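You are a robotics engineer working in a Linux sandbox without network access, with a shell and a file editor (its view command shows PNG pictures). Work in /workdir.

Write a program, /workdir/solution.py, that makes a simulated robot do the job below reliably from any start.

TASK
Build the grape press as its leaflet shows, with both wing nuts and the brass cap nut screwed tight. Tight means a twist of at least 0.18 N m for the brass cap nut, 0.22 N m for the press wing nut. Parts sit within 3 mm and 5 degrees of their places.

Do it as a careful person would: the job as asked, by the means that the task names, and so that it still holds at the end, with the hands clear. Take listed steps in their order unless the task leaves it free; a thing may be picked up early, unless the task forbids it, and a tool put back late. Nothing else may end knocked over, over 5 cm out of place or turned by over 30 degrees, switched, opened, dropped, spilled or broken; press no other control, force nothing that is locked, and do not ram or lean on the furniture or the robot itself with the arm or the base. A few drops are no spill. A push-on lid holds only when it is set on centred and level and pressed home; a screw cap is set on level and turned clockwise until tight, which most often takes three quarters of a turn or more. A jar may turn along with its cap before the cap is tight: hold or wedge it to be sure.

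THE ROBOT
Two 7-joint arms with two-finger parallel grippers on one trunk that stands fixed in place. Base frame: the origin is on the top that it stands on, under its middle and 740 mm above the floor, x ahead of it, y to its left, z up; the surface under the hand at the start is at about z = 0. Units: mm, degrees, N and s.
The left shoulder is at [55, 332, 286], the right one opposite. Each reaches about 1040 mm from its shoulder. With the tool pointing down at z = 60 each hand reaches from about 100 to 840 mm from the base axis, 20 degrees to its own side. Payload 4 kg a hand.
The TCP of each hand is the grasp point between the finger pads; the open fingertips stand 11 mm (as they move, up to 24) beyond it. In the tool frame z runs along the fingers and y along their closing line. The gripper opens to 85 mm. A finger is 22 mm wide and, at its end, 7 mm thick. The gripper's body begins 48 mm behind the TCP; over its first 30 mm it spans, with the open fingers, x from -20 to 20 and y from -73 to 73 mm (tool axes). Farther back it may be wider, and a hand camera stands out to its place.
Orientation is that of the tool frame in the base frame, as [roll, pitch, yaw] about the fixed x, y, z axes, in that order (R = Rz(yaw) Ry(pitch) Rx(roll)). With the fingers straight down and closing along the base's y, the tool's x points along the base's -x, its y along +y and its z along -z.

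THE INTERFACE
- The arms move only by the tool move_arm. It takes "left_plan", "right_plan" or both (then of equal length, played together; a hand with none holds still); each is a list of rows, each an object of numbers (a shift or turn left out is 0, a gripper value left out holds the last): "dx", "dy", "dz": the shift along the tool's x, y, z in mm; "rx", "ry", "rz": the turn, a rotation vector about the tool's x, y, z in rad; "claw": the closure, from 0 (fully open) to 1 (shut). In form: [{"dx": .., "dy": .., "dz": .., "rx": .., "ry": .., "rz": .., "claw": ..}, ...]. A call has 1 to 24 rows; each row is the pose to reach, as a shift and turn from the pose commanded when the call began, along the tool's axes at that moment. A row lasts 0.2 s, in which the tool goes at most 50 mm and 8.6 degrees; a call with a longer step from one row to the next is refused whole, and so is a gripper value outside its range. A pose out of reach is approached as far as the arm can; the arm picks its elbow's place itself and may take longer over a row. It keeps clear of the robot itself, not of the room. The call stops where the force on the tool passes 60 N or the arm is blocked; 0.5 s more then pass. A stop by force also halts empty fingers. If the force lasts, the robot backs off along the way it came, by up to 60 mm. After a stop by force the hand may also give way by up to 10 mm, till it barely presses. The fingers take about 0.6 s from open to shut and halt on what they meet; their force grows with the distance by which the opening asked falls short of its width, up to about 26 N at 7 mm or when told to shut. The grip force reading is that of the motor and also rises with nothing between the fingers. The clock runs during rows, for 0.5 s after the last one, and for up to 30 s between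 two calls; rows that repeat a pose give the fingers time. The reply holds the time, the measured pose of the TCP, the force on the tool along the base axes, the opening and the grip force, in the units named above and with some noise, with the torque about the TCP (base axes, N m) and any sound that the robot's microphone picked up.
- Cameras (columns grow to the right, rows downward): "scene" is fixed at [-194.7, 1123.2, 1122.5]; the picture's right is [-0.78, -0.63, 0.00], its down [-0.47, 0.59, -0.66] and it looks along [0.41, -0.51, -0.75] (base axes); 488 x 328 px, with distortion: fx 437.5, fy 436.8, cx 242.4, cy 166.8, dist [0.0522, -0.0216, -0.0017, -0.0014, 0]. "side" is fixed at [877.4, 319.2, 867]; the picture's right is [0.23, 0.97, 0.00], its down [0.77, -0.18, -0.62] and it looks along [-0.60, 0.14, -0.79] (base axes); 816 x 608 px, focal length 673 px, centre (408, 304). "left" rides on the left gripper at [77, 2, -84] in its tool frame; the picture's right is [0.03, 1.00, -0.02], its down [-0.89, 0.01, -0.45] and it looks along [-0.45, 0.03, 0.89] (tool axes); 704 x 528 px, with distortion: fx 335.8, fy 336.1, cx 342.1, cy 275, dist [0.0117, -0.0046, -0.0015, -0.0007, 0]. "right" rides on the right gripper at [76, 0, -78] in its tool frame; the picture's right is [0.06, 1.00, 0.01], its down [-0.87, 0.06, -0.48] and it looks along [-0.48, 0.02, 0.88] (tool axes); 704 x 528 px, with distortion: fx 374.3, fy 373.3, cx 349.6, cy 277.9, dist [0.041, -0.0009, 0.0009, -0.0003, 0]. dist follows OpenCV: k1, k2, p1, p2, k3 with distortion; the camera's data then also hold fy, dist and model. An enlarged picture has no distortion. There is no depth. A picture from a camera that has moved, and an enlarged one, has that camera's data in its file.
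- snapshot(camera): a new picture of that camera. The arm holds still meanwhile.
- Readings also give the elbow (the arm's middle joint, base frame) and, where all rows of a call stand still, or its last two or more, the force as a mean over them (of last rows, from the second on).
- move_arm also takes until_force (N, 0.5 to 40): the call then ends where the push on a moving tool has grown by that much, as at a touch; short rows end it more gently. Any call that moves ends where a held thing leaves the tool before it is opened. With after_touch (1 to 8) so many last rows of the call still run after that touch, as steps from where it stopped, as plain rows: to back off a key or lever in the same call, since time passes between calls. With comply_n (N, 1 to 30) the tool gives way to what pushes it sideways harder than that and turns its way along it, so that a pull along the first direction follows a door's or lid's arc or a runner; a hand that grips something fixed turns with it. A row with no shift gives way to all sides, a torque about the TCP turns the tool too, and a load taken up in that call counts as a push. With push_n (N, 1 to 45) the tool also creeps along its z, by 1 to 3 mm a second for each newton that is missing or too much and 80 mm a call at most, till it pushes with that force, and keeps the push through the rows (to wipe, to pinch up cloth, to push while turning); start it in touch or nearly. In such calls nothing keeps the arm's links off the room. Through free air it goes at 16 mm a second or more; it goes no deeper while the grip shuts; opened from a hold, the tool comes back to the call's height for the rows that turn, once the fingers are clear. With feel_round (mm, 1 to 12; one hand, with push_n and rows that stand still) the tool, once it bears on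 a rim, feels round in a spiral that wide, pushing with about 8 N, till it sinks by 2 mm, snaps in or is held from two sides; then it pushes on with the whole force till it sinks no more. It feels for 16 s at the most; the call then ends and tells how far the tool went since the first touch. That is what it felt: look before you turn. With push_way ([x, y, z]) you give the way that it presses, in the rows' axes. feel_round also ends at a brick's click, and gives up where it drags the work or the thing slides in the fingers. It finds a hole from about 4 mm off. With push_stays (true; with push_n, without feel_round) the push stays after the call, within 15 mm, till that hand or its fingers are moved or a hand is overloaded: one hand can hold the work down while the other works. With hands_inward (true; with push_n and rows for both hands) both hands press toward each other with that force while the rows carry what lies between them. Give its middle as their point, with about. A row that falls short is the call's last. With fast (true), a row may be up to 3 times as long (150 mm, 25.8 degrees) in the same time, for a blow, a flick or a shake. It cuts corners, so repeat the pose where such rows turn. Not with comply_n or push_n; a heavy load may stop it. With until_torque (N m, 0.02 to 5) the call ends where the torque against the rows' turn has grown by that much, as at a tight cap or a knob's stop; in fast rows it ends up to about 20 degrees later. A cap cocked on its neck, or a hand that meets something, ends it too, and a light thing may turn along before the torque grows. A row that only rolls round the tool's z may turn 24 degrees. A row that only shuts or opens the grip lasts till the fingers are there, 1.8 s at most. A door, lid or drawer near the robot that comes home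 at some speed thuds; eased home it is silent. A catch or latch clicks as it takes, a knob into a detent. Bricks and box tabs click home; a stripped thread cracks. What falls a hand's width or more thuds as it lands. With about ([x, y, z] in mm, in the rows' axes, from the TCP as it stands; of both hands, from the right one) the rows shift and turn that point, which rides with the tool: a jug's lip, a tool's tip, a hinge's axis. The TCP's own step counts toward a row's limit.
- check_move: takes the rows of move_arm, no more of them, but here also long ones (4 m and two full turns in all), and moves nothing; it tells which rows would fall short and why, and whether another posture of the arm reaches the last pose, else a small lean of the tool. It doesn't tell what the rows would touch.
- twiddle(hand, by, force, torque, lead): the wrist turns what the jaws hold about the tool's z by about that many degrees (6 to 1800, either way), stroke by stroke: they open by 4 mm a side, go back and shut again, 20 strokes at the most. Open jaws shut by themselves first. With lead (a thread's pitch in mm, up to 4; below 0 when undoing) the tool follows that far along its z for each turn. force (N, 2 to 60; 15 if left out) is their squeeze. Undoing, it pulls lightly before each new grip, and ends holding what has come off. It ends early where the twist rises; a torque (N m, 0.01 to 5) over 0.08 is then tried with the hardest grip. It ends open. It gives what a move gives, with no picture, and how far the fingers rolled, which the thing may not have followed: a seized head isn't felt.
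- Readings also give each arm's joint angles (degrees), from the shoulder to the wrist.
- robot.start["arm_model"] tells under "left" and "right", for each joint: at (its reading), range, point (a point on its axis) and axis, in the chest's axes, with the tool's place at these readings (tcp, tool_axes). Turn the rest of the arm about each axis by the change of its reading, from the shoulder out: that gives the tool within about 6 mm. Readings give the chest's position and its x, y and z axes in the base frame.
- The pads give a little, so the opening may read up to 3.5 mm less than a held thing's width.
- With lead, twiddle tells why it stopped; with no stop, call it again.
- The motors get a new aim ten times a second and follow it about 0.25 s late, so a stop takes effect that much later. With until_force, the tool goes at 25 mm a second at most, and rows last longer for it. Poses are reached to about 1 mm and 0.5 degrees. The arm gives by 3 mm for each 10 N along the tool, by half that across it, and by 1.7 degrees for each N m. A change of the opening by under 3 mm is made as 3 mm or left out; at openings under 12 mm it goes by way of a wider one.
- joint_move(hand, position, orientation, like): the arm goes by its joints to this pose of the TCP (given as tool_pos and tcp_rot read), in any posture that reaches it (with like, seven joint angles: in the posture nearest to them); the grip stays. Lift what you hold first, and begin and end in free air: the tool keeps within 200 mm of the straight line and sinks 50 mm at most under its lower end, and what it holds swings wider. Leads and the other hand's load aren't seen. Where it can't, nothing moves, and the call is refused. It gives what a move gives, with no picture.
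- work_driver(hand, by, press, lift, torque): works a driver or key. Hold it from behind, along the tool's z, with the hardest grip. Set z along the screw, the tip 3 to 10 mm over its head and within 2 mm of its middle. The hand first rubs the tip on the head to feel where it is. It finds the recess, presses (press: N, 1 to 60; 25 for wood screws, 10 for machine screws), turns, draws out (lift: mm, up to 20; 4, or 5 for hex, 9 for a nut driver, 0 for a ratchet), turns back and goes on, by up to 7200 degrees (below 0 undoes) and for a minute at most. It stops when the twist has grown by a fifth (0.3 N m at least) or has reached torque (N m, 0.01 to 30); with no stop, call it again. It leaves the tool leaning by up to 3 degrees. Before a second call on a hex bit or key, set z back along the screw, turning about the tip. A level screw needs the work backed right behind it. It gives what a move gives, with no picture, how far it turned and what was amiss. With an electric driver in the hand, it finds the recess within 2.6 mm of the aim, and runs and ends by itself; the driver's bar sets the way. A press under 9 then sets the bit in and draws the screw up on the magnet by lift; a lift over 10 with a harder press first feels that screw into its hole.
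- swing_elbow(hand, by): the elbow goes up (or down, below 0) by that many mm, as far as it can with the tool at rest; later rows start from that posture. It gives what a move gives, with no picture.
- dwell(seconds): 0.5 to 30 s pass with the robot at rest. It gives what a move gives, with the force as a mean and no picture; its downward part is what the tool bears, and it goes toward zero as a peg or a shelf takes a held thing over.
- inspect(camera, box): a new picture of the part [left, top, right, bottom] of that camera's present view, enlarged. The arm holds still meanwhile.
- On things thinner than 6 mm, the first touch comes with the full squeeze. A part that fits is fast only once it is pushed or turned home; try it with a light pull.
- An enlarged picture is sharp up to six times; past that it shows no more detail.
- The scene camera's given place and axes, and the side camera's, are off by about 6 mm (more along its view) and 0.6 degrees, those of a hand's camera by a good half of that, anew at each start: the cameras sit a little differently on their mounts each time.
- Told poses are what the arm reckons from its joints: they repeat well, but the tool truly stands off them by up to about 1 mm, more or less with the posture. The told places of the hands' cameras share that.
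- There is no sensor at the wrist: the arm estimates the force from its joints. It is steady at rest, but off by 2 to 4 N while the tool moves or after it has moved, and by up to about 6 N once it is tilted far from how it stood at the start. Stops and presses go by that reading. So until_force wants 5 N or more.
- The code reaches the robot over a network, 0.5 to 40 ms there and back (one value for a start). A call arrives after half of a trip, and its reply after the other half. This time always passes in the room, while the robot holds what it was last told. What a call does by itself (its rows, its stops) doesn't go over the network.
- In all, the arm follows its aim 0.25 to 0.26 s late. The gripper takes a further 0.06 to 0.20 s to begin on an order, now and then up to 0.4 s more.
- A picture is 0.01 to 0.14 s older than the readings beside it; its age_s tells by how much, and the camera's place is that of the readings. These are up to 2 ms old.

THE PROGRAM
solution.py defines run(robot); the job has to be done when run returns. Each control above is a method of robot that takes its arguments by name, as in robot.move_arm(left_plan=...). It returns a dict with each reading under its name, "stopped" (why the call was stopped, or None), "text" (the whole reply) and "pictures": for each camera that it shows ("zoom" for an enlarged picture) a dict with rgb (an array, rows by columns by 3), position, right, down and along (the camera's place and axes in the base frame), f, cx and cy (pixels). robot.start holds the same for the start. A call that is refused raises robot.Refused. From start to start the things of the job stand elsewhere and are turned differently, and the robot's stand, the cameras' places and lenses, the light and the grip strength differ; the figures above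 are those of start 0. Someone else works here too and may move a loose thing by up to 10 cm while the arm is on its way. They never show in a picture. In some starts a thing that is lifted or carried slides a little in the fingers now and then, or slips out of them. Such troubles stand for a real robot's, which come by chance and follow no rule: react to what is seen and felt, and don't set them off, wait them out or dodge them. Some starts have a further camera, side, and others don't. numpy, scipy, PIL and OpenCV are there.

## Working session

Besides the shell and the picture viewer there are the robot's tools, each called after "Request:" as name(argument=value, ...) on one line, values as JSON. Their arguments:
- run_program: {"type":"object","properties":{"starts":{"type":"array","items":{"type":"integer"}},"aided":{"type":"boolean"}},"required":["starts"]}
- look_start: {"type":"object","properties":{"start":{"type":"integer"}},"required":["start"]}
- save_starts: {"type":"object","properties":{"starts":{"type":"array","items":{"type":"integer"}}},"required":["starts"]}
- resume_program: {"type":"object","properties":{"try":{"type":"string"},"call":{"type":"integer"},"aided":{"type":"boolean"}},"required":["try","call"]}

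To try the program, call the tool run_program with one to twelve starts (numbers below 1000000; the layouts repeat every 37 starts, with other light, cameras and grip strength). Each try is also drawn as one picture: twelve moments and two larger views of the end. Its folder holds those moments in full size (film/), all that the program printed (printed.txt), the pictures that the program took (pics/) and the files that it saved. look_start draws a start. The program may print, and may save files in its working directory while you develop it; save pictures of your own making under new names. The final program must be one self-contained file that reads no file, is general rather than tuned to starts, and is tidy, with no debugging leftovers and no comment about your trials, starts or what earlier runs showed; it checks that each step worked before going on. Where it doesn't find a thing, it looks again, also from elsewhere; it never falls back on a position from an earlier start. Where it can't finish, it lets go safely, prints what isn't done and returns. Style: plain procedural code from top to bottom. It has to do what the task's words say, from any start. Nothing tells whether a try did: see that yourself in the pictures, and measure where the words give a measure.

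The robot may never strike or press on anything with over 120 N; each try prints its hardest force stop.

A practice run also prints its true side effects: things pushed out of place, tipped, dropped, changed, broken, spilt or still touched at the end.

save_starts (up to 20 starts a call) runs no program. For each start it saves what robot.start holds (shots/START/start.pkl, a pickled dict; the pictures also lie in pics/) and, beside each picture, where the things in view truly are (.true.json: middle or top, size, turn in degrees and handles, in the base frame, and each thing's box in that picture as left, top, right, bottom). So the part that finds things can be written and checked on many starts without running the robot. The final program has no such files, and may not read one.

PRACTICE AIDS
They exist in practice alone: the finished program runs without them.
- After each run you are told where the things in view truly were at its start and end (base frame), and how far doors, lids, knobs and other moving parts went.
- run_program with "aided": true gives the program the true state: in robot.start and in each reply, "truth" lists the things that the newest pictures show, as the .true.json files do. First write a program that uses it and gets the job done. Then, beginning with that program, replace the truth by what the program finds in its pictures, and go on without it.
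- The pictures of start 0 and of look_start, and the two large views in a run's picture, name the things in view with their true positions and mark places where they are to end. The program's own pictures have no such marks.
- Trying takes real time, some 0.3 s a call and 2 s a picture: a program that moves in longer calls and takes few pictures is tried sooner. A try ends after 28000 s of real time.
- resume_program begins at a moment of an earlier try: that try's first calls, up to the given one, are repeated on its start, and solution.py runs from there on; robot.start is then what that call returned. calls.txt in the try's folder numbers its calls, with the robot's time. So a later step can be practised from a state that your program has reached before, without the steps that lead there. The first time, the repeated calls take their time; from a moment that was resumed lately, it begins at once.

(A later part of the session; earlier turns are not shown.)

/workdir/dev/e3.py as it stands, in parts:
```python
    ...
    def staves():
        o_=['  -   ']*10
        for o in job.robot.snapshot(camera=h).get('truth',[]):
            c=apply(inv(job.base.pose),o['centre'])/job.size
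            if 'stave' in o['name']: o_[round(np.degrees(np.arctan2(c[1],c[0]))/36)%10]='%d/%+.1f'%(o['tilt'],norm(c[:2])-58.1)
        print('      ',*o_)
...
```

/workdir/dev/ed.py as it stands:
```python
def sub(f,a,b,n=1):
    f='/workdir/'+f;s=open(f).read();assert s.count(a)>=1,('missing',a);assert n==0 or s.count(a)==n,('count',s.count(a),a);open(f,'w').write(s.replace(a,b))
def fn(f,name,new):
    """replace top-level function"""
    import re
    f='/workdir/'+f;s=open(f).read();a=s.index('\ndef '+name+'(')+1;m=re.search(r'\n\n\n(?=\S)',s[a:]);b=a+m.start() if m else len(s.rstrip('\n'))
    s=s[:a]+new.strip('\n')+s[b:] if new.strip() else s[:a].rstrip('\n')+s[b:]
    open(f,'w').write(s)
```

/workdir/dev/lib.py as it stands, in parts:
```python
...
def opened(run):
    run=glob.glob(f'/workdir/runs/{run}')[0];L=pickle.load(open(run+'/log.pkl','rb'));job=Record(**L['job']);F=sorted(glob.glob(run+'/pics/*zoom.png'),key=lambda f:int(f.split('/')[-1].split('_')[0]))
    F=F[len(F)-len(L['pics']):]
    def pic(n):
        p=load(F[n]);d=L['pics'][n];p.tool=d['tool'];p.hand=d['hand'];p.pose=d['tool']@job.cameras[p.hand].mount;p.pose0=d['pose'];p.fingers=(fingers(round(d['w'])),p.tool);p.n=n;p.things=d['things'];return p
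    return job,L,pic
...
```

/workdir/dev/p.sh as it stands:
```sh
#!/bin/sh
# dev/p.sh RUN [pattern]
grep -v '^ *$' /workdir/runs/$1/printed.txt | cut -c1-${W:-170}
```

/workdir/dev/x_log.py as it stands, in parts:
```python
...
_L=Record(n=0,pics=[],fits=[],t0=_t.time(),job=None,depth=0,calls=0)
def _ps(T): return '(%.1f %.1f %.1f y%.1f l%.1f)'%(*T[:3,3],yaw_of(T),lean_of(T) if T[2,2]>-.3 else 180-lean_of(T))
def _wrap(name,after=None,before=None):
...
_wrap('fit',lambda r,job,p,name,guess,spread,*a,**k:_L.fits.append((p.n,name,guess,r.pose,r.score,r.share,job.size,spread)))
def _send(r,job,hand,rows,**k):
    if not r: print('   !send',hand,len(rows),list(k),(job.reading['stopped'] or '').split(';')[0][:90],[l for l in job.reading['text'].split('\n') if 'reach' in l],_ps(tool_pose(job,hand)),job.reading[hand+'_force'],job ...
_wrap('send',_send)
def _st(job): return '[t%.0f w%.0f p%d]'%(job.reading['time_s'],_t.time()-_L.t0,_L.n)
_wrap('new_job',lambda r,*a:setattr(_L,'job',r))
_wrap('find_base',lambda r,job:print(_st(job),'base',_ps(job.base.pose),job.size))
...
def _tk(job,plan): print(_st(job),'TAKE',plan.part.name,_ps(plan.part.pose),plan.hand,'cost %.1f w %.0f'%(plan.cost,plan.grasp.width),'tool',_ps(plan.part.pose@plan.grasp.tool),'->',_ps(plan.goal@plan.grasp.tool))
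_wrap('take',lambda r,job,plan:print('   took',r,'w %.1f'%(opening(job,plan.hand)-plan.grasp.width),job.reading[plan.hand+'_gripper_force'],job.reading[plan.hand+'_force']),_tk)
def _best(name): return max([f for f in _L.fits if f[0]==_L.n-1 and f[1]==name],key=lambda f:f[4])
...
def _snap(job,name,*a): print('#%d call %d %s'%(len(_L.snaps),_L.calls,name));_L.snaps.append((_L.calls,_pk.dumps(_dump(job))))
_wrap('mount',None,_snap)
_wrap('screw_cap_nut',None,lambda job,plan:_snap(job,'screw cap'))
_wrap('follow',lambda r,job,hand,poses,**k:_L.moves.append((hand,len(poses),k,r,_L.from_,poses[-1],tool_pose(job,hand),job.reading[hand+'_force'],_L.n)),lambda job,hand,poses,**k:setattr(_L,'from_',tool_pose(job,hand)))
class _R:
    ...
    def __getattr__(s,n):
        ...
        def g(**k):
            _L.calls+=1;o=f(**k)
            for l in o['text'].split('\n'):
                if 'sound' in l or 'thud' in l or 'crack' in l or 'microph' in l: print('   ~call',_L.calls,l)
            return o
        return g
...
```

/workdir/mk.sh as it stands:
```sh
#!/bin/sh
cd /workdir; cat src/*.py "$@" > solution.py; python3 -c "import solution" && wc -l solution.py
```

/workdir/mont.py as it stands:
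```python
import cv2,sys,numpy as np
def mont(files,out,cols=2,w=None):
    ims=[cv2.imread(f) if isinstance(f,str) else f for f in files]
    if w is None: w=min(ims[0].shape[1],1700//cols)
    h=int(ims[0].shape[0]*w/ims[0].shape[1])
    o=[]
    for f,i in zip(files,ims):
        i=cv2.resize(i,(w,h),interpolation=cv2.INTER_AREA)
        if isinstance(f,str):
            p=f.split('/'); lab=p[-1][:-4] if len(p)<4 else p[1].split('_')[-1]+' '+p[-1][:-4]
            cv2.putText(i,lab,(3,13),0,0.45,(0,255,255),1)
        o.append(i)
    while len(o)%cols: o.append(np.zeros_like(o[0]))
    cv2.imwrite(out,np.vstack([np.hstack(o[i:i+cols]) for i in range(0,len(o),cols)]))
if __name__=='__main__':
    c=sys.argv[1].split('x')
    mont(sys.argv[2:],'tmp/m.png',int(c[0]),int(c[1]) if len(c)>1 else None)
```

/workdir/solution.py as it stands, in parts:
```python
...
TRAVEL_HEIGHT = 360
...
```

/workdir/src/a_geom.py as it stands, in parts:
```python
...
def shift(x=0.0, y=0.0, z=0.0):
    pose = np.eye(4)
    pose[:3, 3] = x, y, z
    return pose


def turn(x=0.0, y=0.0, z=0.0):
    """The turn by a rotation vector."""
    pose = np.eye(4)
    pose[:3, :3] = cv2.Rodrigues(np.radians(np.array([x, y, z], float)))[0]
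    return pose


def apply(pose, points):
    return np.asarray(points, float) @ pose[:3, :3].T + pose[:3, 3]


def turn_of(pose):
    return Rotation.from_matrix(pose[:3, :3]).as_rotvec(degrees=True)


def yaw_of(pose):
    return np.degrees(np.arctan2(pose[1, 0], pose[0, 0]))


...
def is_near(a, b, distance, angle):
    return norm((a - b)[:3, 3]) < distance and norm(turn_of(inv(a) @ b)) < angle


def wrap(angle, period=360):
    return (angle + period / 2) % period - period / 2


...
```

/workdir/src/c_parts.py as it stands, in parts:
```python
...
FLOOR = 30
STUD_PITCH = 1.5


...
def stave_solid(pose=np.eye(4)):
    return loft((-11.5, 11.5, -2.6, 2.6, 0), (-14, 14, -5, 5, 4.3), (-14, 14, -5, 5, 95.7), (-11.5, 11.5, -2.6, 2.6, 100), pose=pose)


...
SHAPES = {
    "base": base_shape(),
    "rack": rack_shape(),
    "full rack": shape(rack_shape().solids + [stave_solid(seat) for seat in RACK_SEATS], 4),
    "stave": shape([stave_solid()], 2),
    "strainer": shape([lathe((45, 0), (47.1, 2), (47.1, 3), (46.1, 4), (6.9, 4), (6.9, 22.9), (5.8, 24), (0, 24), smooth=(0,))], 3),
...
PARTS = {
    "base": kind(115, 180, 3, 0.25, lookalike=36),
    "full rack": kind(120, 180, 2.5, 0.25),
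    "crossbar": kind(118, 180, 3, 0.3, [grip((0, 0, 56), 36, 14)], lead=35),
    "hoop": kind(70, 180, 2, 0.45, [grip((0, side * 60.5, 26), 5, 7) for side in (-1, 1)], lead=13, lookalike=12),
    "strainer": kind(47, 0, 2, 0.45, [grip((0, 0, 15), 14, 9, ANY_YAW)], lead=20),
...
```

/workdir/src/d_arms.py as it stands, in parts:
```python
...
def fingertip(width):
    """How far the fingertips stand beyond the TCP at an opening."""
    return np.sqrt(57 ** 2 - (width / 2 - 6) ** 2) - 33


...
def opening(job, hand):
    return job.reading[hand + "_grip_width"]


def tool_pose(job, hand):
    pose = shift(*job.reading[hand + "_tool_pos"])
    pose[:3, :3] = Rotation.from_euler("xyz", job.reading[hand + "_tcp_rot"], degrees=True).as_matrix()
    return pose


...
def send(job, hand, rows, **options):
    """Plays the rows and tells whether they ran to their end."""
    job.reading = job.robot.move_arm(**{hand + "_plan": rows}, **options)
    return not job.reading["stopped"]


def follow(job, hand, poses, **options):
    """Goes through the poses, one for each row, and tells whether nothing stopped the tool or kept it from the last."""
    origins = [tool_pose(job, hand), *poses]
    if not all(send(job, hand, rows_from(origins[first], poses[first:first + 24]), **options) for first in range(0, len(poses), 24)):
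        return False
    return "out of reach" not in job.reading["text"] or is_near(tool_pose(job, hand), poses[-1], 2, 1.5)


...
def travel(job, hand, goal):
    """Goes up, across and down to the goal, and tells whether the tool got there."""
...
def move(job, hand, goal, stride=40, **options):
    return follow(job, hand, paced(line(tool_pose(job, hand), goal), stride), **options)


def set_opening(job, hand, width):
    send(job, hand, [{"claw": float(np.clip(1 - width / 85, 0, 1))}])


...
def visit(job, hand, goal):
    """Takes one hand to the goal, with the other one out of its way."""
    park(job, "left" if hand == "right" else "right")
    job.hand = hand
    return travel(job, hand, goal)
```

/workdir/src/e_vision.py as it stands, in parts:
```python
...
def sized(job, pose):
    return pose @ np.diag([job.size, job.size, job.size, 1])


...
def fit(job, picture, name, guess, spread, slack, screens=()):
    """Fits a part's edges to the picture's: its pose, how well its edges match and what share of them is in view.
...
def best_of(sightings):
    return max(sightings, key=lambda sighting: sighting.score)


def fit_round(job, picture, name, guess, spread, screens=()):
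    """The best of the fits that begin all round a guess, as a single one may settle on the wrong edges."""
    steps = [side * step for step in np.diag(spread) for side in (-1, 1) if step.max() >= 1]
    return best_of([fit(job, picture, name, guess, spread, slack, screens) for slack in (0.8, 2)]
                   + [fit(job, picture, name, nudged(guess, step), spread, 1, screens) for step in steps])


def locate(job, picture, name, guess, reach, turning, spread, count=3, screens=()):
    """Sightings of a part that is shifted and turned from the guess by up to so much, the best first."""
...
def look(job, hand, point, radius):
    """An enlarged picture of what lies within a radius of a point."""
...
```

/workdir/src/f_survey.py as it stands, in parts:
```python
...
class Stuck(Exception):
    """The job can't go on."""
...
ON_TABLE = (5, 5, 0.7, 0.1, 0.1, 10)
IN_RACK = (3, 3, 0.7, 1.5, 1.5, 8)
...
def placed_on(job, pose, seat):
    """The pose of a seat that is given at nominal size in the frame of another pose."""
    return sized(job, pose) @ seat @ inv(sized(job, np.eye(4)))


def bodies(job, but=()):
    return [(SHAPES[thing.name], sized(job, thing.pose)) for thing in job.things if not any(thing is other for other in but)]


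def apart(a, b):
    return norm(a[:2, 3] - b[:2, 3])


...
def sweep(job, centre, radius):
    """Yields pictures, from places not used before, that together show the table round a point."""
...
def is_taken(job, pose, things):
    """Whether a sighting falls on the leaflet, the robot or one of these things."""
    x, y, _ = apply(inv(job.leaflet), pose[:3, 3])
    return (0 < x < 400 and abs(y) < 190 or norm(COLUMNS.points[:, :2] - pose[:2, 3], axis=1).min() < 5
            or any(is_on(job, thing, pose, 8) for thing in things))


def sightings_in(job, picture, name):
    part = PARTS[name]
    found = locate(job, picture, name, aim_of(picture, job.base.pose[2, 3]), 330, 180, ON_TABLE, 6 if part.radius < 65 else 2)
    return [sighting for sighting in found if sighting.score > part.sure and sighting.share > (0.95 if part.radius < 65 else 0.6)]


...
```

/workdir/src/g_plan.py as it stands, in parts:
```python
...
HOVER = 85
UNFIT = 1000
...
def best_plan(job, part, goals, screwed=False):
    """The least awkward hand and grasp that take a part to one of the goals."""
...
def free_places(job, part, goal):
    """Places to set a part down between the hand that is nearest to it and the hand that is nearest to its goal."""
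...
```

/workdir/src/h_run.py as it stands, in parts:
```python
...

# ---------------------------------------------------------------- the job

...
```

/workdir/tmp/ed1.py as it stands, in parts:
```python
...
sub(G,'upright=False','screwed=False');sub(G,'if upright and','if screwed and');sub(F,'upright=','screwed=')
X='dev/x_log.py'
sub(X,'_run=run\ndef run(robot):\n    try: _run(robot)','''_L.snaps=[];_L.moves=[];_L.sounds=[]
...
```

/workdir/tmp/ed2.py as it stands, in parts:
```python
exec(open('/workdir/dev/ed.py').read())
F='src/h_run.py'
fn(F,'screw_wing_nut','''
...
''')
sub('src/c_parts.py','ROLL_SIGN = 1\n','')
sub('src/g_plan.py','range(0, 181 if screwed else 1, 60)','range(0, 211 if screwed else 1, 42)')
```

View /workdir/tmp/m.png

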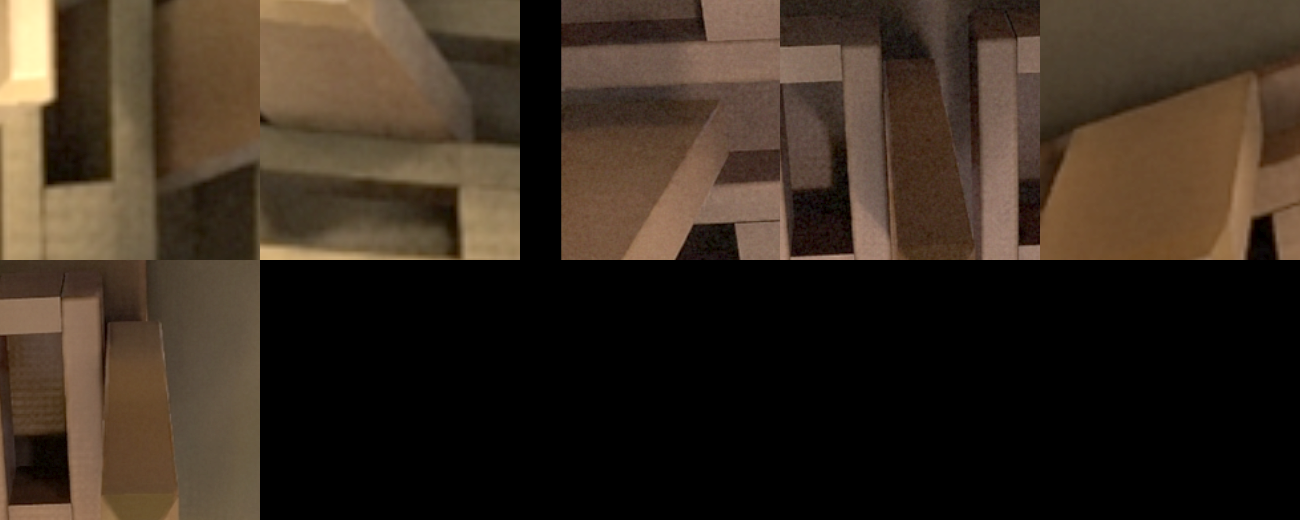

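```bash
cd /workdir && python3 - <<'E'
exec(open('dev/ed.py').read())
sub('src/c_parts.py','(-14, 14, -5, 5, 4.3), (-14, 14, -5, 5, 95.7), (-11.5, 11.5, -2.6, 2.6, 100), pose=pose)','(-13.9, 13.9, -4.9, 4.9, 4.3), (-13.9, 13.9, -4.9, 4.9, 95.7),\n                (-11.5, 11.5, -2.6, 2.6, 100), pose=pose)')
s=open('src/h_run.py').read()
tail=s[s.index('# ---------------------------------------------------------------- the job'):]
head='''
# ---------------------------------------------------------------- keeping track of the parts

ON_SEAT = (2, 2, 1.5, 1.5, 1.5, 3)


def middle_of(job, name, pose):
    return apply(sized(job, pose), SHAPES[name].points.mean(0))


def close_look(job, hand, name, pose):
    return look(job, hand, middle_of(job, name, pose), max(60 if name == "stave" else 45, PARTS[name].radius + 20))


def sight(job, hand, part, spread=None):
    """A close look at a part; tells whether it was seen near its known pose, and corrects that."""
    facts, screens = PARTS[part.name], bodies(job, but=[part])
    picture = close_look(job, hand, part.name, part.pose)
    spread = spread or (IN_RACK if part.name == "stave" else ON_TABLE)
    found = locate(job, picture, part.name, part.pose, 6 if part.name == "stave" else 12, 90 if facts.lookalike else 12, spread, 2, screens)
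    best = best_of([fit_round(job, picture, part.name, part.pose, np.minimum(spread, (2, 2, 2, 2, 2, 8)), screens)] + found)
    if best.score > facts.sure:
        part.pose = best.pose @ turn(z=180 * (abs(yaw_of(inv(part.pose) @ best.pose)) > 90))
    return best.score > facts.sure


def sight_held(job, plan):
    """Measures how the part sits in the fingers; it may have slid along the pads and swung between them."""
    name, hand = plan.part.name, plan.hand
    picture = close_look(job, hand, name, tool_pose(job, hand) @ plan.held)
    firm = 2 if name == "hoop" else 0.5
    spread = (2, 2, 2, *((firm, 3) if abs(plan.grasp.tool[1, 1]) > 0.7 else (3, firm)), 8 if name == "wing nut" else 2)
    best = fit_round(job, picture, name, picture.tool @ plan.held, spread)
    if best.score < PARTS[name].sure + 0.2:
        pinch = shift(z=fingertip(plan.grasp.width) - 6)
        for x, z, angle in itertools.product((-5, 0, 5), (0, 5, 10), (-16, -8, 0, 8, 16)):
            slid = fit(job, picture, name, picture.tool @ pinch @ shift(x, 0, z) @ turn(y=angle) @ inv(pinch) @ plan.held, spread, 2)
            if slid.score > best.score + 0.03:
                best = slid
    if best.score > 0.6 * PARTS[name].sure:
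        plan.held = inv(picture.tool) @ best.pose
    return best.score > 0.6 * PARTS[name].sure


def move_base(job, pose):
    """Notes the base's pose, and with it the poses of the parts that sit on it."""
    for thing in job.things:
        if thing.seat is not None:
            thing.pose = placed_on(job, pose, thing.seat)


def sight_base(job, plan):
    """Measures the base's pose from where the hand is now."""
    picture = look(job, plan.hand, apply(job.base.pose, (0, 0, 60)), 140)
    screens = bodies(job, but=[job.base, plan.part]) + [(SHAPES[plan.part.name], sized(job, picture.tool @ plan.held))]
    best = fit(job, picture, "base", job.base.pose, (1, 1, 0.3, 0.02, 0.02, 0.3), 2, screens)
    if best.score > PARTS["base"].sure:
        move_base(job, best.pose)
    return best.score > PARTS["base"].sure


def find_again(job, part):
    """Looks for a part that is not where it was, in ever wider circles."""
    others = [thing for thing in job.things if thing is not part]
    for radius in (130, 300, 600):
        for picture in sweep(job, np.r_[part.pose[:2, 3], job.base.pose[2, 3]], radius):
            for sighting in sightings_in(job, picture, part.name):
                if not is_taken(job, sighting.pose, others):
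                    part.pose = sighting.pose
                    return
    raise Stuck(f"the {part.name} is lost")


# ---------------------------------------------------------------- handling parts

def holds(job, plan):
    return max(plan.grasp.width - 4, 2) < opening(job, plan.hand) < plan.grasp.width + 3


def take(job, plan):
    """Picks the part up, if it still lies where it was planned for."""
    hand, part = plan.hand, plan.part
    plan.source = part.pose
    if visit(job, hand, part.pose @ plan.grasp.tool @ shift(z=-HOVER)):
        set_opening(job, hand, 85)
        if not sight(job, hand, part):
            find_again(job, part)
            return False
        if not is_near(plan.source, part.pose, 6, 8):
            return False
        tool = part.pose @ plan.grasp.tool
        set_opening(job, hand, plan.grasp.open)
        if move(job, hand, tool @ shift(z=-35)) and move(job, hand, tool, 5, until_force=12):
            plan.source, plan.held = part.pose, inv(tool_pose(job, hand)) @ part.pose
            if sight_held(job, plan) and is_near(tool_pose(job, hand) @ plan.held, part.pose, 5, 10):
                set_opening(job, hand, 0)
                if holds(job, plan):
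                    move(job, hand, shift(z=40) @ tool_pose(job, hand), 12)
                    return holds(job, plan)
                set_opening(job, hand, plan.grasp.open)
        move(job, hand, tool @ shift(z=-HOVER))
    job.failed.append((hand, part.pose @ plan.grasp.tool))
    return False


def lower(job, plan, goal, lead):
    """Lowers the held part till it bears on something, eases off, and tells how far it stays above the goal.

    The hoop is twisted to and fro on its way, or it would jam on the staves."""
    hand, tool = plan.hand, goal @ inv(plan.held)
    if not move(job, hand, shift(z=lead + 5) @ tool, 12):
        return UNFIT
    twisted = plan.part.name == "hoop" and plan.seat is not None
    heights = np.linspace(lead + 5, -1.5, 97 if twisted else int(lead / 3) + 4)
    path = [shift(z=z) @ goal @ turn(z=3 * twisted * np.sin(np.pi * row / 3)) @ inv(plan.held) for row, z in enumerate(heights)]
    if follow(job, hand, path[1:], until_force=12):
        here = tool_pose(job, hand)
        follow(job, hand, [shift(z=here[2, 3] - path[-1][2, 3]) @ here])
    return tool_pose(job, hand)[2, 3] - tool[2, 3]


def insert(job, plan):
    """Carries the held part to the press and tells whether it went down onto its seat, or a nut onto its thread."""
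    hand, name = plan.hand, plan.part.name
    lead, on_base = PARTS[name].lead * job.size, inv(job.base.pose) @ plan.goal
    for go, aside in zip((travel, move, move, move, move), ((0, 0), (0, 1.5), (0, -1.5), (1.5, 0), (-1.5, 0))):
        arrived = go(job, hand, shift(z=lead + 25) @ job.base.pose @ on_base @ inv(plan.held))
        if not (arrived and holds(job, plan) and sight_held(job, plan)):
            break
        sight_base(job, plan)
        plan.goal = job.base.pose @ on_base
        if lower(job, plan, plan.goal @ shift(*aside), lead) < (lead if "nut" in name else 3):
            return holds(job, plan)
    return False


def set_down(job, plan, place):
    """Carries the held part to a place on the table or in the rack, and lowers it there."""
    plan.seat, plan.goal = None, place
    if travel(job, plan.hand, shift(z=45) @ place @ inv(plan.held)) and holds(job, plan):
        sight_held(job, plan)
        lower(job, plan, place, 22 if plan.part.name == "stave" else 5)


def let_go(job, plan):
    """Opens the fingers and backs off. The part is taken to be where it was held, or on the table below if it fell."""
    hand, part = plan.hand, plan.part
    part.pose = tool_pose(job, hand) @ plan.held
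    if is_near(part.pose, plan.goal, 30, 360):
        part.pose = plan.goal @ turn(z=yaw_of(inv(plan.goal) @ part.pose))
    else:
        part.pose = shift(*part.pose[:2, 3], job.base.pose[2, 3]) @ turn(z=yaw_of(part.pose))
    set_opening(job, hand, max(plan.grasp.open, opening(job, hand)))
    if tool_pose(job, hand)[2, 3] < TRAVEL_HEIGHT - HOVER:
        move(job, hand, tool_pose(job, hand) @ shift(z=-HOVER), 25)


def screw_wing_nut(job, plan):
    """Turns the held wing nut down by half turns. It is tight when the torque rises with its wings against the pads."""
    hand, held = plan.hand, plan.held
    held = turn(z=-wrap(yaw_of(held), 180)) @ shift(*-held[:3, 3]) @ held
    held[:3, 3] = plan.held[:3, 3]
    first, begin, stops = tool_pose(job, hand) @ held, 0, 0
    nut = first
    for _ in range(26):
        angles = np.linspace(0, min(180, 225 - begin), 25)[1:]
        rows = [{"rz": float(np.radians(angle)), "dz": float(STUD_PITCH * angle / 360)} for angle in angles]
        pushing = {"push_n": 6} if nut[2, 3] > first[2, 3] - 1 else {}
        ran = send(job, hand, rows, about=held[:3, 3].tolist(), until_torque=0.6, **pushing)
        set_opening(job, hand, 62)
        picture = look(job, hand, nut[:3, 3], 45)
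        unslipped = picture.tool @ held
        best = best_of(fit(job, picture, "wing nut", unslipped @ turn(z=lag), (2, 2, 2, 1, 1, 8), 1.5) for lag in range(-24, 57, 8))
        if best.score < PARTS["wing nut"].sure:
            return False
        nut, plan.held = best.pose, inv(picture.tool) @ best.pose
        stops = stops + 1 if not ran and yaw_of(inv(unslipped) @ nut) > 24 else 0
        if stops == 2:
            return True
        start = shift(*first[:2, 3], nut[2, 3]) @ turn(z=yaw_of(first))
        now, begin = wrap(yaw_of(inv(unslipped) @ start) - 105) + 105, wrap(yaw_of(inv(nut) @ start) - 75, 180) + 75
        way_back = [start @ turn(z=-angle) @ inv(held) for angle in np.linspace(now, begin, 12)]
        follow(job, hand, way_back, fast=True)
        follow(job, hand, way_back[-1:])
        set_opening(job, hand, 0)
    return False


def screw_cap_nut(job, plan):
    """Turns the held cap nut down and tells whether the torque rose."""
    for _ in range(6):
        job.reading = job.robot.twiddle(hand=plan.hand, by=1080, force=20, torque=0.35, lead=SPINDLE_PITCH)
        if "torque asked" in (job.reading["stopped"] or ""):
            return True
    return False


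def plan_for(job, name, seat):
    """How to bring a loose part to a seat, or to a better place on its way there if that is too awkward."""
    goal = placed_on(job, job.base.pose, seat)
    loose = [thing for thing in job.things if thing.name == name and thing.seat is None]
    plans = []
    for part in sorted(loose, key=lambda part: min([apart(part.pose, other.pose) for other in loose if other is not part] + [35])):
        plans.append(best_plan(job, part, [goal], screwed="nut" in name))
        if plans[-1].cost < 7:
            break
    plan = min(plans, key=lambda option: option.cost)
    plan.seat = seat
    if plan.cost > 16:
        relay = best_plan(job, plan.part, free_places(job, plan.part, goal))
        if relay.cost + 8 < plan.cost:
            plan, relay.seat = relay, None
    if plan.cost >= UNFIT:
        raise Stuck(f"the {name} is out of reach")
    return plan


def mount(job, name, seat):
    """Puts a part on its seat, and tries again till it is seen to sit there."""
    for _ in range(10):
        plan = plan_for(job, name, seat)
        if not take(job, plan):
            continue
        part = plan.part
        if plan.seat is None:
            set_down(job, plan, plan.goal)
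        elif not insert(job, plan) and holds(job, plan):
            job.failed.append((plan.hand, plan.goal @ plan.grasp.tool))
            set_down(job, plan, plan.source)
        screw = {"wing nut": screw_wing_nut, "cap nut": screw_cap_nut}.get(name)
        tight = not screw or plan.seat is not None and holds(job, plan) and screw(job, plan)
        let_go(job, plan)
        if not sight(job, plan.hand, part, None if plan.seat is None else ON_SEAT):
            find_again(job, part)
        elif plan.seat is not None and tight:
            middle = shift(*SHAPES[name].points.mean(0))
            if is_near(part.pose @ middle, plan.goal @ turn(z=yaw_of(inv(plan.goal) @ part.pose) * bool(screw)) @ middle, 3, 5):
                part.seat = inv(sized(job, job.base.pose)) @ sized(job, plan.goal @ turn(z=yaw_of(inv(plan.goal) @ part.pose)))
                return
            if screw:
                raise Stuck(f"the {name} is tight but not on its seat")
    raise Stuck(f"the {name} could not be fitted")


'''
open('src/h_run.py','w').write(head+tail)
sub('src/c_parts.py','STUD_PITCH = 1.5\n','STUD_PITCH, SPINDLE_PITCH = 1.5, 1.0\n')
X='dev/x_log.py'
fn(X,'_send','''
def _send(r,job,hand,rows,**k):
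    if not r or 'out of reach' in job.reading['text']: print('   !send t%.1f'%job.reading['time_s'],hand,len(rows),*k,(job.reading['stopped'] or '').split(';')[0][11:90].replace(' (%s hand)'%hand,'').replace('the force on the tool changed by as much as was asked','touch').replace('the torque grew by the amount asked','torque'),*[l.split('can:')[1] for l in job.reading['text'].split('\\n') if 'out of reach' in l],_ps(tool_pose(job,hand)),np.round(job.reading[hand+'_joint angles']).astype(int) if 'out of reach' in job.reading['text'] else '')
''') if False else None
s=open(X).read()
a=s.index('def _send');b=s.index("_wrap('send'")
s=s[:a]+'''def _send(r,job,hand,rows,**k):
    if not r or 'out of reach' in job.reading['text']: print('   !send c%d t%.1f'%(_L.calls,job.reading['time_s']),hand,len(rows),*k,(job.reading['stopped'] or '').split(';')[0][11:90].replace(' (%s hand)'%hand,'').replace('the force on the tool changed by as much as was asked','touch').replace('the torque grew by the amount asked','torque'),*[l.split('can:')[1] for l in job.reading['text'].split('\\n') if 'out of reach' in l],_ps(tool_pose(job,hand)),np.round(job.reading[hand+'_joint angles']).astype(int) if 'out of reach' in job.reading['text'] else '')
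'''+s[b:]
s=s.replace("print('   took',r,","print('   took t%.1f'%job.reading['time_s'],r,")
s=s.replace("_wrap('screw_cap_nut',None,lambda job,plan:_snap(job,'screw cap'))",'''_wrap('screw_cap_nut',lambda r,job,plan:print('   tight',r,job.reading['stopped']))
def _sw(r,job,plan):
    o=[]
    for n in range(_L.n0,_L.n):
        F=[f for f in _L.fits if f[0]==n];b=max(F,key=lambda f:f[4]);o.append('%.1f/%d/%d'%((b[3][2,3]-job.base.pose[2,3])/job.size-184,yaw_of(inv(F[3][2])@b[3]),b[4]*100))
    print('   tight',r,*o)
_wrap('screw_wing_nut',_sw,lambda job,plan:setattr(_L,'n0',_L.n))
_wrap('lower',lambda r,job,plan,goal,lead:print('   short %.1f'%r,(tool_pose(job,plan.hand)-goal@inv(plan.held))[:2,3].round(1)))
def _sr(r,job,hand):
    if abs(_L.q[2])>=65: print('   straighten',hand,_ps(tool_pose(job,hand)),np.round(_L.q).astype(int),np.round(job.reading[hand+'_joint angles']).astype(int),job.reading['stopped'],'%.1fs'%(job.reading['time_s']-_L.tq))
_wrap('straighten',_sr,lambda job,hand:(setattr(_L,'q',job.reading[hand+'_joint angles']),setattr(_L,'tq',job.reading['time_s'])))''')
s=s.replace("            _L.calls+=1;o=f(**k)\n","            _L.calls+=1\n            try: o=f(**k)\n            except s.Refused as e: print('   refused',n,e);raise\n")
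open(X,'w').write(s)
E
./mk.sh dev/x_log.py
```

```text
1335 solution.py
```

Request:
run_program(starts=[3,9,18,0])

```text
start 3: the program crashed; ended at 203 s after 133 calls; force stops 0; side effects: none; picture: runs/024_start3/film.png
truly, at the start (base frame, mm): grape press base middle [296.0, -35.0, 90.0], turned -96.0 degrees; strainer disc middle [530.0, -290.0, 10.0], turned -76.0 degrees; oak stave middle [447.0, 252.0, 55.0], turned -52.0 degrees; oak stave middle [479.0, 275.0, 55.0], turned -57.0 degrees; oak stave middle [511.0, 298.0, 55.0], turned 126.0 degrees; oak stave middle [558.0, 329.0, 55.0], turned 126.0 degrees; oak stave middle [575.0, 344.0, 55.0], turned 126.0 degrees; oak stave middle [483.0, 201.0, 55.0], turned 126.0 degrees; oak stave middle [515.0, 225.0, 55.0], turned 126.0 degrees; oak stave middle [547.0, 248.0, 55.0], turned 126.0 degrees; oak stave middle [579.0, 271.0, 55.0], turned 126.0 degrees; oak stave middle [611.0, 294.0, 55.0], turned 126.0 degrees; basket hoop middle [61.0, -156.0, 14.0], turned 180.0 degrees; press crossbar middle [241.0, 192.0, 46.0], turned -149.0 degrees; spindle handle middle [411.0, -166.0, 6.0], turned -142.0 degrees; thick washer middle [256.0, -437.0, 3.0], turned -169.0 degrees
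truly, at the end (base frame, mm): grape press base middle [296.0, -35.0, 90.0], turned -96.0 degrees; strainer disc middle [528.0, -292.0, 10.0], turned -76.0 degrees; oak stave middle [447.0, 252.0, 55.0], turned -52.0 degrees; oak stave middle [479.0, 275.0, 55.0], turned -57.0 degrees; oak stave middle [511.0, 298.0, 55.0], turned 126.0 degrees; oak stave middle [558.0, 329.0, 55.0], turned 126.0 degrees; oak stave middle [575.0, 344.0, 55.0], turned 126.0 degrees; oak stave middle [483.0, 201.0, 55.0], turned 126.0 degrees; oak stave middle [515.0, 225.0, 55.0], turned 126.0 degrees; oak stave middle [547.0, 248.0, 55.0], turned 126.0 degrees; oak stave middle [579.0, 271.0, 55.0], turned 126.0 degrees; oak stave middle [611.0, 294.0, 55.0], turned 126.0 degrees; basket hoop middle [61.0, -156.0, 14.0], turned 180.0 degrees; press crossbar middle [241.0, 192.0, 46.0], turned -149.0 degrees; spindle handle middle [411.0, -166.0, 6.0], turned -142.0 degrees; thick washer middle [256.0, -437.0, 3.0], turned -169.0 degrees
                                                                                                                                                                                                                                                                                                                                                                                                                                                                                                                                                                                                                                                                                                                                                                                                                                                                                                                                                                                                                                                                                                                                                                                                                                                                                                                                                                                                               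                                                                                                                                                                                                                                                                                           
Traceback (most recent call last):
  File "solution.py", line 1331, in run
    try: _run(_R(robot))
         ~~~~^^^^^^^^^^^
  File "solution.py", line 1259, in run
    mount(job, name, seat)
    ~~~~~^^^^^^^^^^^^^^^^^
  File "solution.py", line 1275, in g
    r=f(*a,**k)
  File "solution.py", line 1217, in mount
    if not sight(job, plan.hand, part, None if plan.seat is None else ON_SEAT):
           ~~~~~^^^^^^^^^^^^^^^^^^^^^^^^^^^^^^^^^^^^^^^^^^^^^^^^^^^^^^^^^^^^^^
  File "solution.py", line 1274, in g
    if before: before(*a,**k)
               ~~~~~~^^^^^^^^
TypeError: <lambda>() takes 3 positional arguments but 4 were given

start 9: the program crashed; ended at 222 s after 133 calls; force stops 0; side effects: none; picture: runs/024_start9/film.png
truly, at the start (base frame, mm): grape press base middle [162.0, 560.0, 94.0], turned -90.0 degrees; strainer disc middle [-18.0, 439.0, 10.0], turned 155.0 degrees; oak stave middle [-10.0, 800.0, 57.0], turned -84.0 degrees; oak stave middle [31.0, 802.0, 57.0], turned 93.0 degrees; oak stave middle [90.0, 805.0, 57.0], turned 92.0 degrees; oak stave middle [114.0, 806.0, 57.0], turned 93.0 degrees; oak stave middle [155.0, 808.0, 57.0], turned 93.0 degrees; oak stave middle [-7.0, 735.0, 57.0], turned -85.0 degrees; oak stave middle [34.0, 737.0, 57.0], turned 93.0 degrees; oak stave middle [75.0, 739.0, 57.0], turned 93.0 degrees; oak stave middle [117.0, 741.0, 57.0], turned 93.0 degrees; oak stave middle [158.0, 743.0, 57.0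], turned 93.0 degrees; basket hoop middle [373.0, 376.0, 14.0], turned -66.0 degrees; press crossbar middle [293.0, 793.0, 48.0], turned -66.0 degrees; spindle handle middle [348.0, 627.0, 5.0], turned -178.0 degrees; thick washer middle [160.0, 340.0, 2.0], turned -106.0 degrees
truly, at the end (base frame, mm): grape press base middle [162.0, 560.0, 94.0], turned -90.0 degrees; strainer disc middle [173.0, 560.0, 40.0], turned 33.0 degrees; oak stave middle [-10.0, 800.0, 57.0], turned -84.0 degrees; oak stave middle [31.0, 802.0, 57.0], turned 93.0 degrees; oak stave middle [90.0, 805.0, 57.0], turned 92.0 degrees; oak stave middle [114.0, 806.0, 57.0], turned 93.0 degrees; oak stave middle [155.0, 808.0, 57.0], turned 93.0 degrees; oak stave middle [-7.0, 735.0, 57.0], turned -85.0 degrees; oak stave middle [34.0, 737.0, 57.0], turned 93.0 degrees; oak stave middle [75.0, 739.0, 57.0], turned 93.0 degrees; oak stave middle [117.0, 741.0, 57.0], turned 93.0 degrees; oak stave middle [158.0, 743.0, 57.0], turned 93.0 degrees; basket hoop middle [373.0, 376.0, 14.0], turned -66.0 degrees; press crossbar middle [293.0, 793.0, 48.0], turned -66.0 degrees; spindle handle middle [348.0, 627.0, 5.0], turned -178.0 degrees; thick washer middle [160.0, 340.0, 2.0], turned -106.0 degrees
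                                                                                                                                                                                                                                                                                                                                                                                                                                                                                                                                                                                                                                                                                                                                                                                                                                                                                                                                                                                                                                                                                                                                                                                                                                                                                                                                                                                                                                                                                                                                                                                                                                                                                                          
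Traceback (most recent call last):
  File "solution.py", line 1331, in run
    try: _run(_R(robot))
         ~~~~^^^^^^^^^^^
  File "solution.py", line 1259, in run
    mount(job, name, seat)
    ~~~~~^^^^^^^^^^^^^^^^^
  File "solution.py", line 1275, in g
    r=f(*a,**k)
  File "solution.py", line 1217, in mount
    if not sight(job, plan.hand, part, None if plan.seat is None else ON_SEAT):
           ~~~~~^^^^^^^^^^^^^^^^^^^^^^^^^^^^^^^^^^^^^^^^^^^^^^^^^^^^^^^^^^^^^^
  File "solution.py", line 1274, in g
    if before: before(*a,**k)
               ~~~~~~^^^^^^^^
TypeError: <lambda>() takes 3 positional arguments but 4 were given

start 18: the program crashed; ended at 280 s after 163 calls; force stops 0; side effects: none; picture: runs/024_start18/film.png
truly, at the start (base frame, mm): grape press base middle [231.0, -60.0, 94.0], turned 172.0 degrees; strainer disc middle [288.0, -215.0, 10.0], turned -106.0 degrees; oak stave middle [100.0, 192.0, 57.0], turned 108.0 degrees; oak stave middle [139.0, 205.0, 57.0], turned 108.0 degrees; oak stave middle [179.0, 217.0, 57.0], turned 108.0 degrees; oak stave middle [218.0, 230.0, 57.0], turned 108.0 degrees; oak stave middle [275.0, 246.0, 57.0], turned 106.0 degrees; oak stave middle [120.0, 130.0, 57.0], turned 108.0 degrees; oak stave middle [159.0, 143.0, 57.0], turned -72.0 degrees; oak stave middle [198.0, 155.0, 57.0], turned 111.0 degrees; oak stave middle [238.0, 168.0, 57.0], turned 105.0 degrees; oak stave middle [277.0, 180.0, 57.0], turned -71.0 degrees; basket hoop middle [465.0, -314.0, 14.0], turned -125.0 degrees; press crossbar middle [258.0, 343.0, 48.0], turned 172.0 degrees; spindle handle middle [426.0, -36.0, 5.0], turned -112.0 degrees; thick washer middle [457.0, -123.0, 2.0], turned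 -31.0 degrees
truly, at the end (base frame, mm): grape press base middle [231.0, -60.0, 94.0], turned 172.0 degrees; strainer disc middle [230.0, -72.0, 39.0], turned -176.0 degrees; oak stave middle [100.0, 192.0, 57.0], turned 108.0 degrees; oak stave middle [139.0, 205.0, 57.0], turned 108.0 degrees; oak stave middle [179.0, 217.0, 57.0], turned 108.0 degrees; oak stave middle [218.0, 230.0, 57.0], turned 108.0 degrees; oak stave middle [275.0, 246.0, 57.0], turned 106.0 degrees; oak stave middle [120.0, 130.0, 57.0], turned 108.0 degrees; oak stave middle [159.0, 143.0, 57.0], turned -72.0 degrees; oak stave middle [198.0, 155.0, 57.0], turned 111.0 degrees; oak stave middle [238.0, 168.0, 57.0], turned 105.0 degrees; oak stave middle [277.0, 180.0, 57.0], turned -71.0 degrees; basket hoop middle [465.0, -314.0, 14.0], turned -125.0 degrees; press crossbar middle [258.0, 343.0, 48.0], turned 172.0 degrees; spindle handle middle [426.0, -36.0, 5.0], turned -112.0 degrees; thick washer middle [457.0, -123.0, 2.0], turned -31.0 degrees
                                                                                                                                                                                                                                                                                                                                                                                                                                                                                                                                                                                                                                                                                                                                                                                                                                                                                                                                                                                                                                                                                                                                                                                                                                                                                                                                                                                                 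                                                                                                                                                                                                                                                                                                         
Traceback (most recent call last):
  File "solution.py", line 1331, in run
    try: _run(_R(robot))
         ~~~~^^^^^^^^^^^
  File "solution.py", line 1259, in run
    mount(job, name, seat)
    ~~~~~^^^^^^^^^^^^^^^^^
  File "solution.py", line 1275, in g
    r=f(*a,**k)
  File "solution.py", line 1217, in mount
    if not sight(job, plan.hand, part, None if plan.seat is None else ON_SEAT):
           ~~~~~^^^^^^^^^^^^^^^^^^^^^^^^^^^^^^^^^^^^^^^^^^^^^^^^^^^^^^^^^^^^^^
  File "solution.py", line 1274, in g
    if before: before(*a,**k)
               ~~~~~~^^^^^^^^
TypeError: <lambda>() takes 3 positional arguments but 4 were given

start 0: the program crashed; ended at 341 s after 212 calls; force stops 0; side effects: none; picture: runs/024_start0/film.png
truly, at the start (base frame, mm): grape press base middle [265.0, 442.0, 90.0], turned -70.0 degrees; strainer disc middle [235.0, 197.0, 11.0], turned -69.0 degrees; oak stave middle [512.0, 784.0, 55.0], turned -38.0 degrees; oak stave middle [489.0, 754.0, 55.0], turned -38.0 degrees; oak stave middle [465.0, 723.0, 55.0], turned 143.0 degrees; oak stave middle [441.0, 692.0, 55.0], turned -38.0 degrees; oak stave middle [417.0, 662.0, 55.0], turned 140.0 degrees; oak stave middle [464.0, 822.0, 55.0], turned -38.0 degrees; oak stave middle [440.0, 791.0, 55.0], turned -38.0 degrees; oak stave middle [416.0, 761.0, 55.0], turned -41.0 degrees; oak stave middle [393.0, 730.0, 55.0], turned -38.0 degrees; oak stave middle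 [369.0, 699.0, 55.0], turned -38.0 degrees; basket hoop middle [396.0, 248.0, 15.0], turned 88.0 degrees; press crossbar middle [225.0, 633.0, 46.0], turned 21.0 degrees; spindle handle middle [406.0, 498.0, 6.0], turned 167.0 degrees; thick washer middle [151.0, 398.0, 3.0], turned -87.0 degrees
truly, at the end (base frame, mm): grape press base middle [265.0, 442.0, 90.0], turned -70.0 degrees; strainer disc middle [275.0, 444.0, 39.0], turned -3.0 degrees; oak stave middle [512.0, 784.0, 55.0], turned -38.0 degrees; oak stave middle [489.0, 754.0, 55.0], turned -38.0 degrees; oak stave middle [465.0, 723.0, 55.0], turned 143.0 degrees; oak stave middle [441.0, 692.0, 55.0], turned -38.0 degrees; oak stave middle [417.0, 662.0, 55.0], turned 140.0 degrees; oak stave middle [464.0, 822.0, 55.0], turned -38.0 degrees; oak stave middle [440.0, 791.0, 55.0], turned -38.0 degrees; oak stave middle [416.0, 761.0, 55.0], turned -41.0 degrees; oak stave middle [393.0, 730.0, 55.0], turned -38.0 degrees; oak stave middle [369.0, 699.0, 55.0], turned -38.0 degrees; basket hoop middle [396.0, 248.0, 15.0], turned 88.0 degrees; press crossbar middle [225.0, 633.0, 46.0], turned 21.0 degrees; spindle handle middle [406.0, 498.0, 6.0], turned 167.0 degrees; thick washer middle [151.0, 398.0, 3.0], turned -87.0 degrees
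                                                                                                                                                                                                                                                                                                                                                                                                                                                                                                                                                                                                                                                                                                                                                                                                                                                                                                                                                                                                                                                                                                                                                                                                                                                                                                                                                                                                                                                                                                                                                                                                                                                                                                          
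Traceback (most recent call last):
  File "solution.py", line 1331, in run
    try: _run(_R(robot))
         ~~~~^^^^^^^^^^^
  File "solution.py", line 1259, in run
    mount(job, name, seat)
    ~~~~~^^^^^^^^^^^^^^^^^
  File "solution.py", line 1275, in g
    r=f(*a,**k)
  File "solution.py", line 1217, in mount
    if not sight(job, plan.hand, part, None if plan.seat is None else ON_SEAT):
           ~~~~~^^^^^^^^^^^^^^^^^^^^^^^^^^^^^^^^^^^^^^^^^^^^^^^^^^^^^^^^^^^^^^
  File "solution.py", line 1274, in g
    if before: before(*a,**k)
               ~~~~~~^^^^^^^^
TypeError: <lambda>() takes 3 positional arguments but 4 were given
```

```bash
cd /workdir && for s in 3 0; do W=240 dev/p.sh 024_start$s | grep -v -e '^  File' -e '^    ' -e survey -e staves -e Trace -e TypeE| head -40; done
```

```text
[t14 w12 p2] base (309.5 -43.5 0.0 y84.4 l0.0) 0.9192626211546315
   straighten left (332.5 -140.6 365.5 y-1.9 l21.8) [ 20  45 -71  58  24  89 -77] [ 40  31 -15  59 -14  88 -53] None 3.2s
  calib n 14 rms [3.39 2.6  4.15 2.68 4.05 1.94] [ 6.8   5.1  -0.36 -0.04  1.57 -0.99  1.15  5.65 -0.2  -0.45  0.31  2.08 -0.34 -6.57  0.27  0.33  0.16]
[t90 w69 p16] calibrated True (305.1 -36.2 -0.4 y84.4 l0.0) 0.9337
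[0.57 0.56 0.54 0.52 0.52 0.51 0.5  0.5  0.47 0.46]
#0 call 115 strainer
[t172 w145 p29] TAKE strainer (528.9 -290.6 0.6 y-0.2 l0.0) right cost 0.6 w 13 tool (528.9 -290.7 30.2 y-0.2 l0.0) -> (305.1 -36.2 57.3 y24.4 l0.0)
   sight p29 True 0.64 [ 0.6  0.2 -1.5] [-0.   0.  -7.9]
   held p30 0.60 [ 0.2 -0.  -0.5] [-0.2 -0.5 -0. ] w 13.9
   took t199.5 True w 0.2 36.5 [1.3, 0.3, -2.2]
   ~call 131 heard: thud
   !send c131 t200.8 right 8 row 4: the held thing left the tool (529.7 -292.2 204.0 y-7.9 l0.1) 
[t203 w165 p31] END
[t9 w9 p2] base (279.0 441.5 0.0 y-69.8 l0.0) 0.9084310630574707
  calib n 14 rms [4.   4.06 6.38 4.11 7.38 4.6 ] [-6.04 -2.33 -1.35 -0.15  1.67 -1.67  5.21  4.53  0.95  0.42  0.2   3.25  2.9  -8.69  0.33 -0.34 -0.04]
[t86 w67 p16] calibrated True (274.8 446.4 -1.4 y-69.9 l0.0) 0.9236
   straighten left (-18.2 619.4 400.4 y15.2 l0.1) [-23 -13  67  93  12  92  75] [-97  -2   8  92   0  91  90] None 4.2s
[0.43 0.42 0.41 0.4  0.39 0.35 0.35 0.34 0.31 0.3 ]
#0 call 171 strainer
[t289 w264 p53] TAKE strainer (235.1 194.8 -0.4 y-0.1 l0.0) left cost 3.3 w 13 tool (236.2 193.8 30.2 y-40.1 l10.0) -> (276.0 447.1 57.0 y30.1 l10.0)
   sight p53 True 0.54 [-2.3  3.6  3.1] [-0.1 -0.   7.9]
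   held p54 0.61 [-0.9  0.6  2.2] [-0.5 -1.2 -0. ] w 14.1
   took t306.5 True w -0.0 25.4 [-1.2, -0.4, -1.1]
   held p55 0.66 [0.1 0.  0.3] [-0.3  0.6 -2. ] w -0.0
   base p56 0.30 sh 0.60 [ 1.  -3.5  1.6] [-0. -0.  0.]
   !send c189 t318.1 left 9 until_force row 9: touch (275.3 446.0 62.0 y32.0 l10.7) 
   short 4.9 [ 0.6 -0.1]
   held p57 0.64 [ 0.2 -0.2  0.1] [-0.6 -0.7  2. ] w -0.0
   base p58 0.30 sh 0.60 [0.3 0.2 0.8] [ 0.  -0.  -0.1]
   !send c194 t323.1 left 9 until_force row 9: touch (274.4 445.5 61.9 y29.6 l11.7) 
   short 4.2 [ 0.6 -0.9]
   held p59 0.65 [ 0.1 -0.2  0. ] [-0.9 -0.5 -2. ] w -0.0
   base p60 0.30 sh 0.60 [-0.1  0.3  0.4] [ 0. -0. -0.]
   !send c199 t328.3 left 9 until_force row 9: touch (277.4 446.2 61.8 y32.0 l12.6) 
   short 3.8 [0.3 0.5]
   held p61 0.63 [ 0.1 -0.2  0.1] [-0.8 -0.6  0. ] w -0.0
   base p62 0.30 sh 0.60 [0.2 0.2 0.4] [ 0. -0. -0.]
   !send c204 t333.3 left 9 until_force row 9: touch (276.3 448.0 61.8 y32.1 l13.8) 
   short 3.5 [-0.3  0.3]
   held p63 0.62 [ 0.1 -0.2  0. ] [-0.8 -0.7 -2. ] w -0.0
   base p64 0.48 sh 0.60 [0.1 0.4 3.1] [0. 0. 0.]
   short 0.5 [ 0.2 -0.8]
[t341 w318 p65] END
```

```bash
cd /workdir && grep -h "calib n" runs/016_start{3,9,18}/printed.txt runs/024_start{3,9,18}/printed.txt | cut -c1-70; cat > dev/t12.py <<'E'
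exec(open('dev/lib.py').read())
job,L,pic=opened('024_start0')
for h,n,k,r,A,B,C,F,p in L['moves'][6:40]:
    print(p,h,n,'len %.0f/%.0f'%(norm((A-B)[:3,3]),norm(turn_of(inv(A)@B))),'err',(C-B)[:3,3].round(1),turn_of(inv(B)@C).round(1))
E
python3 dev/t12.py; cat runs/024_start0/pics/*zoom.json | grep -o '"age_s": [0-9.]*' | head -12 | tr '\n' ' '
```

```text
  calib n 14 rms [5.37 2.26 4.94 2.94 6.51 3.  ] [ 6.6   5.17 -1.28 -0
  calib n 11 rms [1.67 0.34 0.89 1.83 3.06 1.31] [-4.2  -3.56 -1.17 -0
  calib n 14 rms [0.59 0.45 0.76 1.36 0.64 0.56] [ 1.18  1.74 -1.95 -0
  calib n 14 rms [3.39 2.6  4.15 2.68 4.05 1.94] [ 6.8   5.1  -0.36 -0
  calib n 11 rms [1.71 0.22 0.76 1.56 3.02 0.98] [-4.27 -2.91 -1.07 -0
  calib n 14 rms [0.73 0.55 0.6  0.83 1.09 0.4 ] [ 1.31  2.39 -1.69 -0
2 right 1 len 0/0 err [ 0.5  0.4 -0.1] [0.1 0.1 0. ]
2 right 4 len 107/24 err [0.  0.7 0.1] [ 0.3  0.2 -0.2]
2 right 1 len 1/0 err [-0.3  0.2 -0.4] [-0.3  0.2  0.3]
3 right 1 len 0/0 err [0.  0.  0.1] [ 0.1 -0.1 -0. ]
3 right 7 len 253/17 err [-1.1 -0.5 -1.2] [ 0.4 -0.4 -0.3]
3 right 1 len 2/1 err [ 0.6  0.1 -0.2] [-0.3 -0.  -0.1]
4 right 1 len 0/0 err [ 0.1 -0.1  0.1] [ 0.  0. -0.]
4 right 14 len 79/84 err [-0.8 -0.2  0.7] [0.4 0.  0.4]
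4 right 1 len 1/1 err [ 0.5  0.5 -0.1] [-0.   0.2  0.1]
5 right 1 len 0/0 err [-0.  -0.1  0.2] [ 0.  0. -0.]
5 right 9 len 90/40 err [0.3 0.5 0. ] [-0.3 -0.1 -0.4]
5 right 1 len 1/1 err [ 0.1 -0.4  0.5] [-0.   0.2 -0.3]
6 right 1 len 0/0 err [ 0.  -0.1 -0.1] [ 0. -0.  0.]
6 right 8 len 100/41 err [-0.4 -1.   0.5] [ 0.1 -0.2  0.4]
6 right 1 len 1/0 err [-0.2  1.1 -0.8] [-0.2 -0.2 -0.1]
7 right 1 len 0/0 err [-0.1 -0.1  0. ] [0. 0. 0.]
7 right 14 len 84/89 err [ 0.2 -0.1  0.4] [ 0.3  0.  -0.3]
7 right 1 len 0/0 err [ 0.4 -0.3  0.1] [-0.2  0.  -0. ]
8 right 1 len 0/0 err [-0.1  0.   0.1] [0.1 0.  0. ]
8 right 5 len 143/17 err [ 0.1  0.2 -1.8] [-0.2  0.2  0.4]
8 right 1 len 2/0 err [-0.3 -0.2  1.3] [ 0.3 -0.  -0.2]
9 right 1 len 0/0 err [ 0.2 -0.2 -0.1] [ 0. -0. -0.]
9 right 28 len 991/39 err [ 0.3  1.  -0.3] [ 0.  -0.4  0.1]
9 right 1 len 1/0 err [-0.1 -0.5  0.9] [0.  0.1 0. ]
9 left 1 len 0/0 err [-0.  0.  0.] [0. 0. 0.]
9 left 21 len 173/129 err [-0.1 -0.4  0.4] [-0.1  0.3  0.1]
9 left 1 len 1/0 err [-0.3 -0.1 -0.8] [0.5 0.1 0.2]
10 left 1 len 0/0 err [0.  0.1 0.2] [ 0. -0. -0.]
10 left 20 len 236/127 err [ 0.8 -0.4 -0.2] [-0.2  0.4  0.1]
10 left 1 len 1/0 err [-0.1  0.4 -0.6] [0.1 0.  0.1]
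11 left 1 len 0/0 err [0.2 0.  0. ] [ 0. -0. -0.]
11 left 7 len 177/41 err [-0.8 -0.9 -0.1] [-0.  -0.3 -0.1]
11 left 1 len 1/0 err [ 0.3  0.4 -0.1] [-0.1 -0.2 -0.1]
12 left 1 len 0/0 err [ 0.  -0.1  0. ] [ 0. -0. -0.]
"age_s": 0.016 "age_s": 0.037 "age_s": 0.023 "age_s": 0.046 "age_s": 0.041 "age_s": 0.016 "age_s": 0.028 "age_s": 0.026 "age_s": 0.04 "age_s": 0.016 "age_s": 0.035 "age_s": 0.037 
```

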